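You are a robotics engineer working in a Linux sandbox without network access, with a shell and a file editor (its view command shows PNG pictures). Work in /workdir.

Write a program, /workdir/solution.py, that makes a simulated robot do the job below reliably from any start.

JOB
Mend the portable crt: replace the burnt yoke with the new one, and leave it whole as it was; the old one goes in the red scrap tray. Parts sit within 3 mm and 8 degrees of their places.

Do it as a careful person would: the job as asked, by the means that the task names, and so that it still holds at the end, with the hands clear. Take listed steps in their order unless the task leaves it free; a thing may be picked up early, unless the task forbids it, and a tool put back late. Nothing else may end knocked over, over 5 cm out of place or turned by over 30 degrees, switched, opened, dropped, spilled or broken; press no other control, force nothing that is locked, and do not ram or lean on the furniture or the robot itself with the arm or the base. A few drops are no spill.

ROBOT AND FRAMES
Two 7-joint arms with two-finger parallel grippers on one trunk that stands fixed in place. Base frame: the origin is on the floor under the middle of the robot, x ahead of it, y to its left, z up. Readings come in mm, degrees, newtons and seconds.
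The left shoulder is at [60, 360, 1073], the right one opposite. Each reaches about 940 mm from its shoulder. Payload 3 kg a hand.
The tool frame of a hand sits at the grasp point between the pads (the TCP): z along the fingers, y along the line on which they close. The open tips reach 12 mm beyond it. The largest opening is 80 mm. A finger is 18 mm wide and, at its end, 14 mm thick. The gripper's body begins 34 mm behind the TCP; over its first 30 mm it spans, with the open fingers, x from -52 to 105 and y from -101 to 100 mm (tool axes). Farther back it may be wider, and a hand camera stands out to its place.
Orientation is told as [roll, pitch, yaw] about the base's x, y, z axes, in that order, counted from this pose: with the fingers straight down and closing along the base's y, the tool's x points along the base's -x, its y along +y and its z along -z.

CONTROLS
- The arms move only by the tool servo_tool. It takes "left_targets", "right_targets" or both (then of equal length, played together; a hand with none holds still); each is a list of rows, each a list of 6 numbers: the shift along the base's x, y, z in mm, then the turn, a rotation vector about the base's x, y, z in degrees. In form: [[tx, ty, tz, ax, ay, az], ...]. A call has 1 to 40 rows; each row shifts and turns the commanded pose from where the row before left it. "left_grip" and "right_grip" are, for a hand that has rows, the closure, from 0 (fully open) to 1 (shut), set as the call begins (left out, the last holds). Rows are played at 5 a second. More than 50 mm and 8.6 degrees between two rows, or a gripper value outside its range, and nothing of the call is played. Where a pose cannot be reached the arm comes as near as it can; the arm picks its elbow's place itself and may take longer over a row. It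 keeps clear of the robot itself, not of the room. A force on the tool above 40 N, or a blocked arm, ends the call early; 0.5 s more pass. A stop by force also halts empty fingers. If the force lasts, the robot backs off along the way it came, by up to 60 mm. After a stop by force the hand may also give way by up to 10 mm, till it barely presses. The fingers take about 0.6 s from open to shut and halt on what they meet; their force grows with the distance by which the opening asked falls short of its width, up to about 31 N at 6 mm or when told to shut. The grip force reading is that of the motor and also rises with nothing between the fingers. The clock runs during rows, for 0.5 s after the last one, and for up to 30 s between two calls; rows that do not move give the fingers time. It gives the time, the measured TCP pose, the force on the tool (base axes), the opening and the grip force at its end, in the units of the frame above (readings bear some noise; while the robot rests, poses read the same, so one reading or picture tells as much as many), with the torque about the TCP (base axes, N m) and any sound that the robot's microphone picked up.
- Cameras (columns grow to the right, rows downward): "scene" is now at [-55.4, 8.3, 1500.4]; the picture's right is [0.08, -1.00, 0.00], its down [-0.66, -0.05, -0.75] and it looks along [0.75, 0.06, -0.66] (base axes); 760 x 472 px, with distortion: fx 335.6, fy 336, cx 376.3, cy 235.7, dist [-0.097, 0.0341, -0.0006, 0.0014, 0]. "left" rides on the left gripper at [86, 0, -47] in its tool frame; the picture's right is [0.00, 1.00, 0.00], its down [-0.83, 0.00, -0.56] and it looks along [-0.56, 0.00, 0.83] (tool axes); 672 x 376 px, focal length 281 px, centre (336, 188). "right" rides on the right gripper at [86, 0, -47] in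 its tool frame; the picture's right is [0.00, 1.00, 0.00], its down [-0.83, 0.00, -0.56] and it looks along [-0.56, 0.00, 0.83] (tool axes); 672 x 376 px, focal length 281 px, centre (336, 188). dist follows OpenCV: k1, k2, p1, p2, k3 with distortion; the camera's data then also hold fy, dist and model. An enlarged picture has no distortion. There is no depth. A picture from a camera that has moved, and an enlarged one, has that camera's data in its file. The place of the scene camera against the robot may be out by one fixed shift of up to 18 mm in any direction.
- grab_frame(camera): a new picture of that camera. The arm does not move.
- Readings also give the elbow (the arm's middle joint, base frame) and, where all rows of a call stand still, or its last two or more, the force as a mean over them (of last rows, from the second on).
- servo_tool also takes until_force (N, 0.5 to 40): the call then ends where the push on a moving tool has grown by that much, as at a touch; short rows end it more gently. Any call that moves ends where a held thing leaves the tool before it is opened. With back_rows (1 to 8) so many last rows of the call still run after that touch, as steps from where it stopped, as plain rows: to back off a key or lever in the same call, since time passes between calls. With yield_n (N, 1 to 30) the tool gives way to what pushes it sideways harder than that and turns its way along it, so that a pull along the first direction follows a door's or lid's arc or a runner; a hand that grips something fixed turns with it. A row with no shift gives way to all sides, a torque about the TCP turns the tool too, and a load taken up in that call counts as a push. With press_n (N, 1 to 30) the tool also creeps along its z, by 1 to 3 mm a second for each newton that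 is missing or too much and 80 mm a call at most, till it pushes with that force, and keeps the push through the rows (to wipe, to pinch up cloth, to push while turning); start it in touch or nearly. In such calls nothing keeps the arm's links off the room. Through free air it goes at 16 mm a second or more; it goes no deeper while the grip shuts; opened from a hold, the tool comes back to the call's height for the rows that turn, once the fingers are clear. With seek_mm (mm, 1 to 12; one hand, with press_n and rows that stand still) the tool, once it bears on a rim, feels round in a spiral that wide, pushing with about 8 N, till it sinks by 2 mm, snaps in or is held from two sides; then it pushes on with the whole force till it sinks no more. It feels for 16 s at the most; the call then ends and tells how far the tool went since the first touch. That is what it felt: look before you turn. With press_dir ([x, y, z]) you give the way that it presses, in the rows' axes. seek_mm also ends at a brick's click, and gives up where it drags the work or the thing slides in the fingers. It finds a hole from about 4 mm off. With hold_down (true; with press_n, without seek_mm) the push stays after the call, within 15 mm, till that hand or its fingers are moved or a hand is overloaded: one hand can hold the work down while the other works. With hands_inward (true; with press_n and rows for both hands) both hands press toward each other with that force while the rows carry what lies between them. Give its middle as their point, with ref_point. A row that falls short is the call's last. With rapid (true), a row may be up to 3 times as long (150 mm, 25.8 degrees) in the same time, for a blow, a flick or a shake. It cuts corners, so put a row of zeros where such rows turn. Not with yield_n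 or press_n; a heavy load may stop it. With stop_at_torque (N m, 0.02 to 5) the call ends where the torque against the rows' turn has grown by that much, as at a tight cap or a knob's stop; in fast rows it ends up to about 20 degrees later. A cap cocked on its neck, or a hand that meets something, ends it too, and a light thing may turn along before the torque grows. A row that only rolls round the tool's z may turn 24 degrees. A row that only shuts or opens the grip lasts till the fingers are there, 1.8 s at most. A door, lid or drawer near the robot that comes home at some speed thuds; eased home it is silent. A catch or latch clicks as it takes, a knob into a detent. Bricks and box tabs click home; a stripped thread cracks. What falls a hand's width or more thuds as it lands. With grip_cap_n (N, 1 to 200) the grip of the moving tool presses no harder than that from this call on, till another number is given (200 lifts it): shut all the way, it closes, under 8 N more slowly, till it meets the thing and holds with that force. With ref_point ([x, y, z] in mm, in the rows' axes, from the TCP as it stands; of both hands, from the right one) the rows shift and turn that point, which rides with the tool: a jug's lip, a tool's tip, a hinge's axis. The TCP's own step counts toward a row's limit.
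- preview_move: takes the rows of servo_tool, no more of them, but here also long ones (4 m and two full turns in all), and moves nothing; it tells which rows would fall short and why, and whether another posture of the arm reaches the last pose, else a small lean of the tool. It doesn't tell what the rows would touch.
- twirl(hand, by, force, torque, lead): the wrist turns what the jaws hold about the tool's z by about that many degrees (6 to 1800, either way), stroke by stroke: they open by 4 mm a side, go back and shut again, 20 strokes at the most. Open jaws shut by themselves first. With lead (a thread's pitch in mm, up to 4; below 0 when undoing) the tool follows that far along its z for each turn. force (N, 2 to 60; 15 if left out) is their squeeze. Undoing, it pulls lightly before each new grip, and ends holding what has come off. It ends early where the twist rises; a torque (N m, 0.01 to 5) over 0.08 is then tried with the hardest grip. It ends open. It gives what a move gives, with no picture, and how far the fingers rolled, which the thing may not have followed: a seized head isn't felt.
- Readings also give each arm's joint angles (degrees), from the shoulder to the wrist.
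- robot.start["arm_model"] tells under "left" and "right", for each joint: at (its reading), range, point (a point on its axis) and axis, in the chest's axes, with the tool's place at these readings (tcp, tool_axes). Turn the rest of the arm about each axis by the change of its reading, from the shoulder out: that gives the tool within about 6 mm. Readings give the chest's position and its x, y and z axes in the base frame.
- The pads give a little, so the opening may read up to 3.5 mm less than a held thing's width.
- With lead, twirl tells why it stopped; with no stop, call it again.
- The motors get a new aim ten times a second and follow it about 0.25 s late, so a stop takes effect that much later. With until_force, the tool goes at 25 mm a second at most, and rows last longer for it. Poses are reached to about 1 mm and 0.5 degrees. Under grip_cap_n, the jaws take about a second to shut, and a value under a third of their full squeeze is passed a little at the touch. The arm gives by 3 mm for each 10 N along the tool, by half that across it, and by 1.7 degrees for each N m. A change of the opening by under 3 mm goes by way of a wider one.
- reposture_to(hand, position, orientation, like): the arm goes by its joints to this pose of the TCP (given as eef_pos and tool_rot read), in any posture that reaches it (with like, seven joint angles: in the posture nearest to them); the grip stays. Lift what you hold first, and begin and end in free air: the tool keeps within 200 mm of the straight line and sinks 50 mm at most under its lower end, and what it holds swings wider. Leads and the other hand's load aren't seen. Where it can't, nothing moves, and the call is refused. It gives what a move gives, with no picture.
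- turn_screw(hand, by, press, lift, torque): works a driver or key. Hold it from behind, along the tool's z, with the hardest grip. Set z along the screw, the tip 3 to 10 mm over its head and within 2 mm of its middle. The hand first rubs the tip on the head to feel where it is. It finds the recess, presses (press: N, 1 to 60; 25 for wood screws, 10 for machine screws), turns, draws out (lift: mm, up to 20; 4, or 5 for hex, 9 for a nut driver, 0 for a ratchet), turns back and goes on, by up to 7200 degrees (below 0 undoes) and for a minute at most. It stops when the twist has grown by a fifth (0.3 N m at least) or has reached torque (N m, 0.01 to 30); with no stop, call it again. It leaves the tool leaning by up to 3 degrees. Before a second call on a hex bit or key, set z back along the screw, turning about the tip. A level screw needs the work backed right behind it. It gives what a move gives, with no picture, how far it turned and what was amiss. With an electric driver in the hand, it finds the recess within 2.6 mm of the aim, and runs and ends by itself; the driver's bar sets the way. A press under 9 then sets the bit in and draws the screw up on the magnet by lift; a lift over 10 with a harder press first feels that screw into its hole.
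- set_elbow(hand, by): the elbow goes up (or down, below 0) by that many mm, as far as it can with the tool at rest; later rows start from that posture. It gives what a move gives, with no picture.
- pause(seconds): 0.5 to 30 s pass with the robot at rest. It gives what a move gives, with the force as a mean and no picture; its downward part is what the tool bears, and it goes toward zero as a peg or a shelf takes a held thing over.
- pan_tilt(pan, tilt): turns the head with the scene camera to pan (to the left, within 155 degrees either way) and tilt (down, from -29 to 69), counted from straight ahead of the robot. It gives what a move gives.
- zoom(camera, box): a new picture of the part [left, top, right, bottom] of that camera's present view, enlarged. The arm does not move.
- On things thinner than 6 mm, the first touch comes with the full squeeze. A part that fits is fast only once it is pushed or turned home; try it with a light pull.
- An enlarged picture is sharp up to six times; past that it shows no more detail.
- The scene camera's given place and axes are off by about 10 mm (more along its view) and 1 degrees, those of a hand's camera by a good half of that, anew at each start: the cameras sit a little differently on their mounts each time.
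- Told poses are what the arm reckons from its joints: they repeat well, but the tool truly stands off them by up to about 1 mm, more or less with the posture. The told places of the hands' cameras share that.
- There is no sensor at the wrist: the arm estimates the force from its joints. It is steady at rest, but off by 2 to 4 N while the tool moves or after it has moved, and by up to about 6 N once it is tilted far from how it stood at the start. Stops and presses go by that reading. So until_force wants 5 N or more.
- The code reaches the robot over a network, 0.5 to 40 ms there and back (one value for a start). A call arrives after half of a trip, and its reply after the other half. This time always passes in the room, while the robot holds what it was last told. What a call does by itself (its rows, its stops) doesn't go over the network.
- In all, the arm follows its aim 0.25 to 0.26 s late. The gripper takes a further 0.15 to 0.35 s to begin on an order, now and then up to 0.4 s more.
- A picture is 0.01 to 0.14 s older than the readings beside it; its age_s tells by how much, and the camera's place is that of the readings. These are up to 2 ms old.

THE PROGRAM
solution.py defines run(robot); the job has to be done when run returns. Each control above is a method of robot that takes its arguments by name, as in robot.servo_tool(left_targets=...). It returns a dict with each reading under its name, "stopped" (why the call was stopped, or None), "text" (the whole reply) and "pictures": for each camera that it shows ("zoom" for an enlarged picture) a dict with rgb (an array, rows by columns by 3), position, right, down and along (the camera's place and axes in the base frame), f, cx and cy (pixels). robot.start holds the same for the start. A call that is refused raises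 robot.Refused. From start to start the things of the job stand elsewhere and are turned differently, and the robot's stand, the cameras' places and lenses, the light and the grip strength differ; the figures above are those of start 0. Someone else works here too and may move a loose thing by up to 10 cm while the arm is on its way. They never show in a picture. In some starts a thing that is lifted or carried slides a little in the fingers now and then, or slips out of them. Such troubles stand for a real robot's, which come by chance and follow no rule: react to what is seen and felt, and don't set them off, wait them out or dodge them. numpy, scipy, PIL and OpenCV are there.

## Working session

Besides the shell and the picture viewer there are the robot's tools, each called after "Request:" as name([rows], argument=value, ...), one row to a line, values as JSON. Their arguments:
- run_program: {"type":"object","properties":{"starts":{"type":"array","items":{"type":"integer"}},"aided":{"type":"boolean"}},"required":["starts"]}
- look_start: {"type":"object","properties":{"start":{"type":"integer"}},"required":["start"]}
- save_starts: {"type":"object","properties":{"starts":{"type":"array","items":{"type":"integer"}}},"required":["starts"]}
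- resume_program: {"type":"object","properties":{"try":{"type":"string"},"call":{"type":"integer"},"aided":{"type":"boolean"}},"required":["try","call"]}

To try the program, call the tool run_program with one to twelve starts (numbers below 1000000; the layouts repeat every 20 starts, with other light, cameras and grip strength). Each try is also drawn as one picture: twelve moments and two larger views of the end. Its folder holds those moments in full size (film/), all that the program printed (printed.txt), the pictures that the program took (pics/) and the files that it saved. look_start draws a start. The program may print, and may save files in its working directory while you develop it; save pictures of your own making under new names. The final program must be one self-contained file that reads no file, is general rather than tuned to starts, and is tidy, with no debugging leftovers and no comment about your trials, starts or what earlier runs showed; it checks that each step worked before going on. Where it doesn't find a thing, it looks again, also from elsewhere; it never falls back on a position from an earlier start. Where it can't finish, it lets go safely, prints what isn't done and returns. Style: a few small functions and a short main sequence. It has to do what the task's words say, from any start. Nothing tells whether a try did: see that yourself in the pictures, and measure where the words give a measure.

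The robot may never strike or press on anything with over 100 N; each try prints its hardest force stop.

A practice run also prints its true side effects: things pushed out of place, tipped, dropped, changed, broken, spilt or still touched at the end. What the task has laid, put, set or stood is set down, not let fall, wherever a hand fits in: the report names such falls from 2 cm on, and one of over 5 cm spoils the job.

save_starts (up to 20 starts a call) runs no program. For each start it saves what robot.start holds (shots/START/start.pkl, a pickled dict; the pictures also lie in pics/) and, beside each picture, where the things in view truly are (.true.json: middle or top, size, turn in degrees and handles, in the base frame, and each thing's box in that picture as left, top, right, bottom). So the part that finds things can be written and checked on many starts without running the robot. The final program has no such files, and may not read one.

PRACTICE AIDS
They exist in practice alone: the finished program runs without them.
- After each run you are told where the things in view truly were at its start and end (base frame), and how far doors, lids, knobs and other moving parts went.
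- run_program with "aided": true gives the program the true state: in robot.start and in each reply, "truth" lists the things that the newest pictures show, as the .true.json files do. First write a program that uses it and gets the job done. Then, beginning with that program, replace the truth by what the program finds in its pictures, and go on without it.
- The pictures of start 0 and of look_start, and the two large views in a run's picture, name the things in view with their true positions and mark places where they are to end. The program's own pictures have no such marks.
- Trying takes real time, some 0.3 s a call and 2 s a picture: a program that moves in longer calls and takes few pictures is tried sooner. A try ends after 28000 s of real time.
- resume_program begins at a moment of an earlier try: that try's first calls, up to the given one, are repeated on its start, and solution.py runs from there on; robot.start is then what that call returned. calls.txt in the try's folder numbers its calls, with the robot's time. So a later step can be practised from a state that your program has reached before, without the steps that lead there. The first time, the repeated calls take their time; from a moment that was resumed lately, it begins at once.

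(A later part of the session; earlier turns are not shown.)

View /workdir/tmp/m125.png

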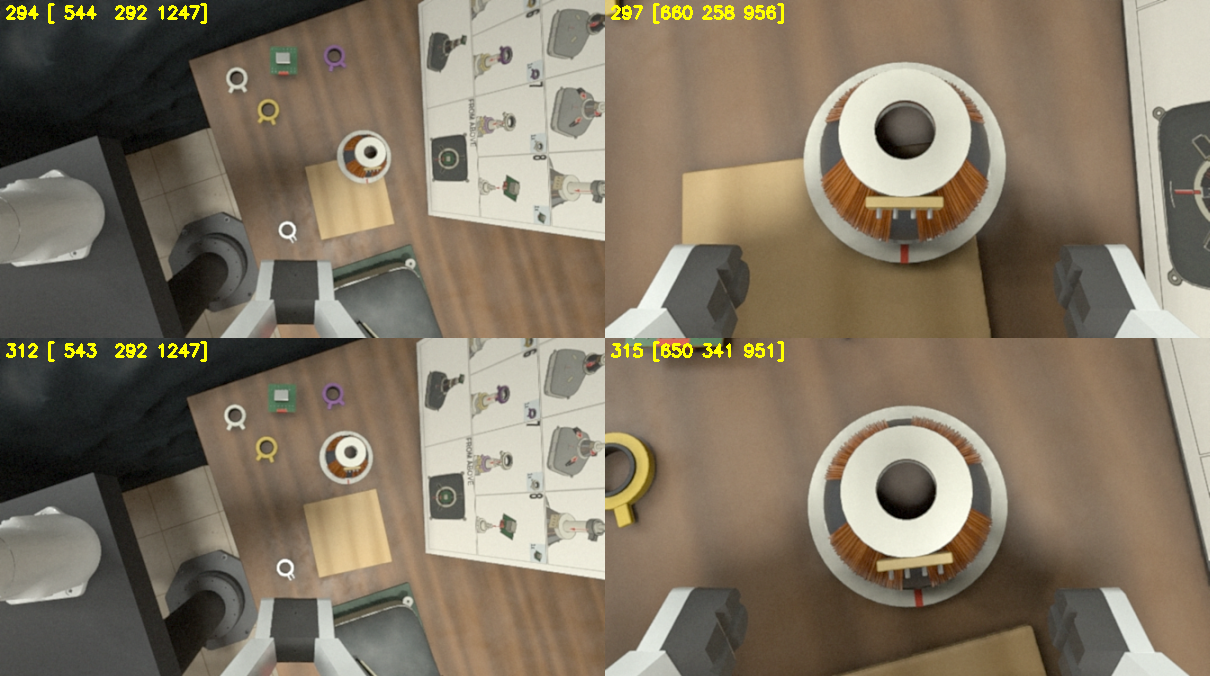

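View /workdir/tmp/m128.png

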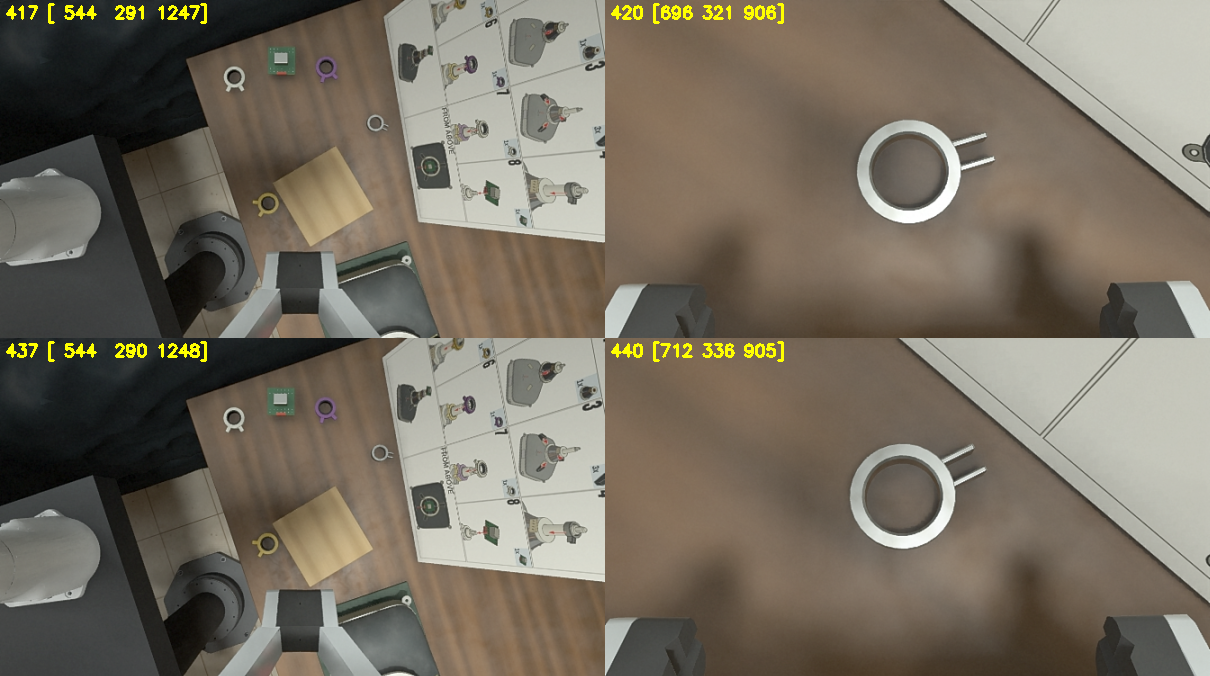

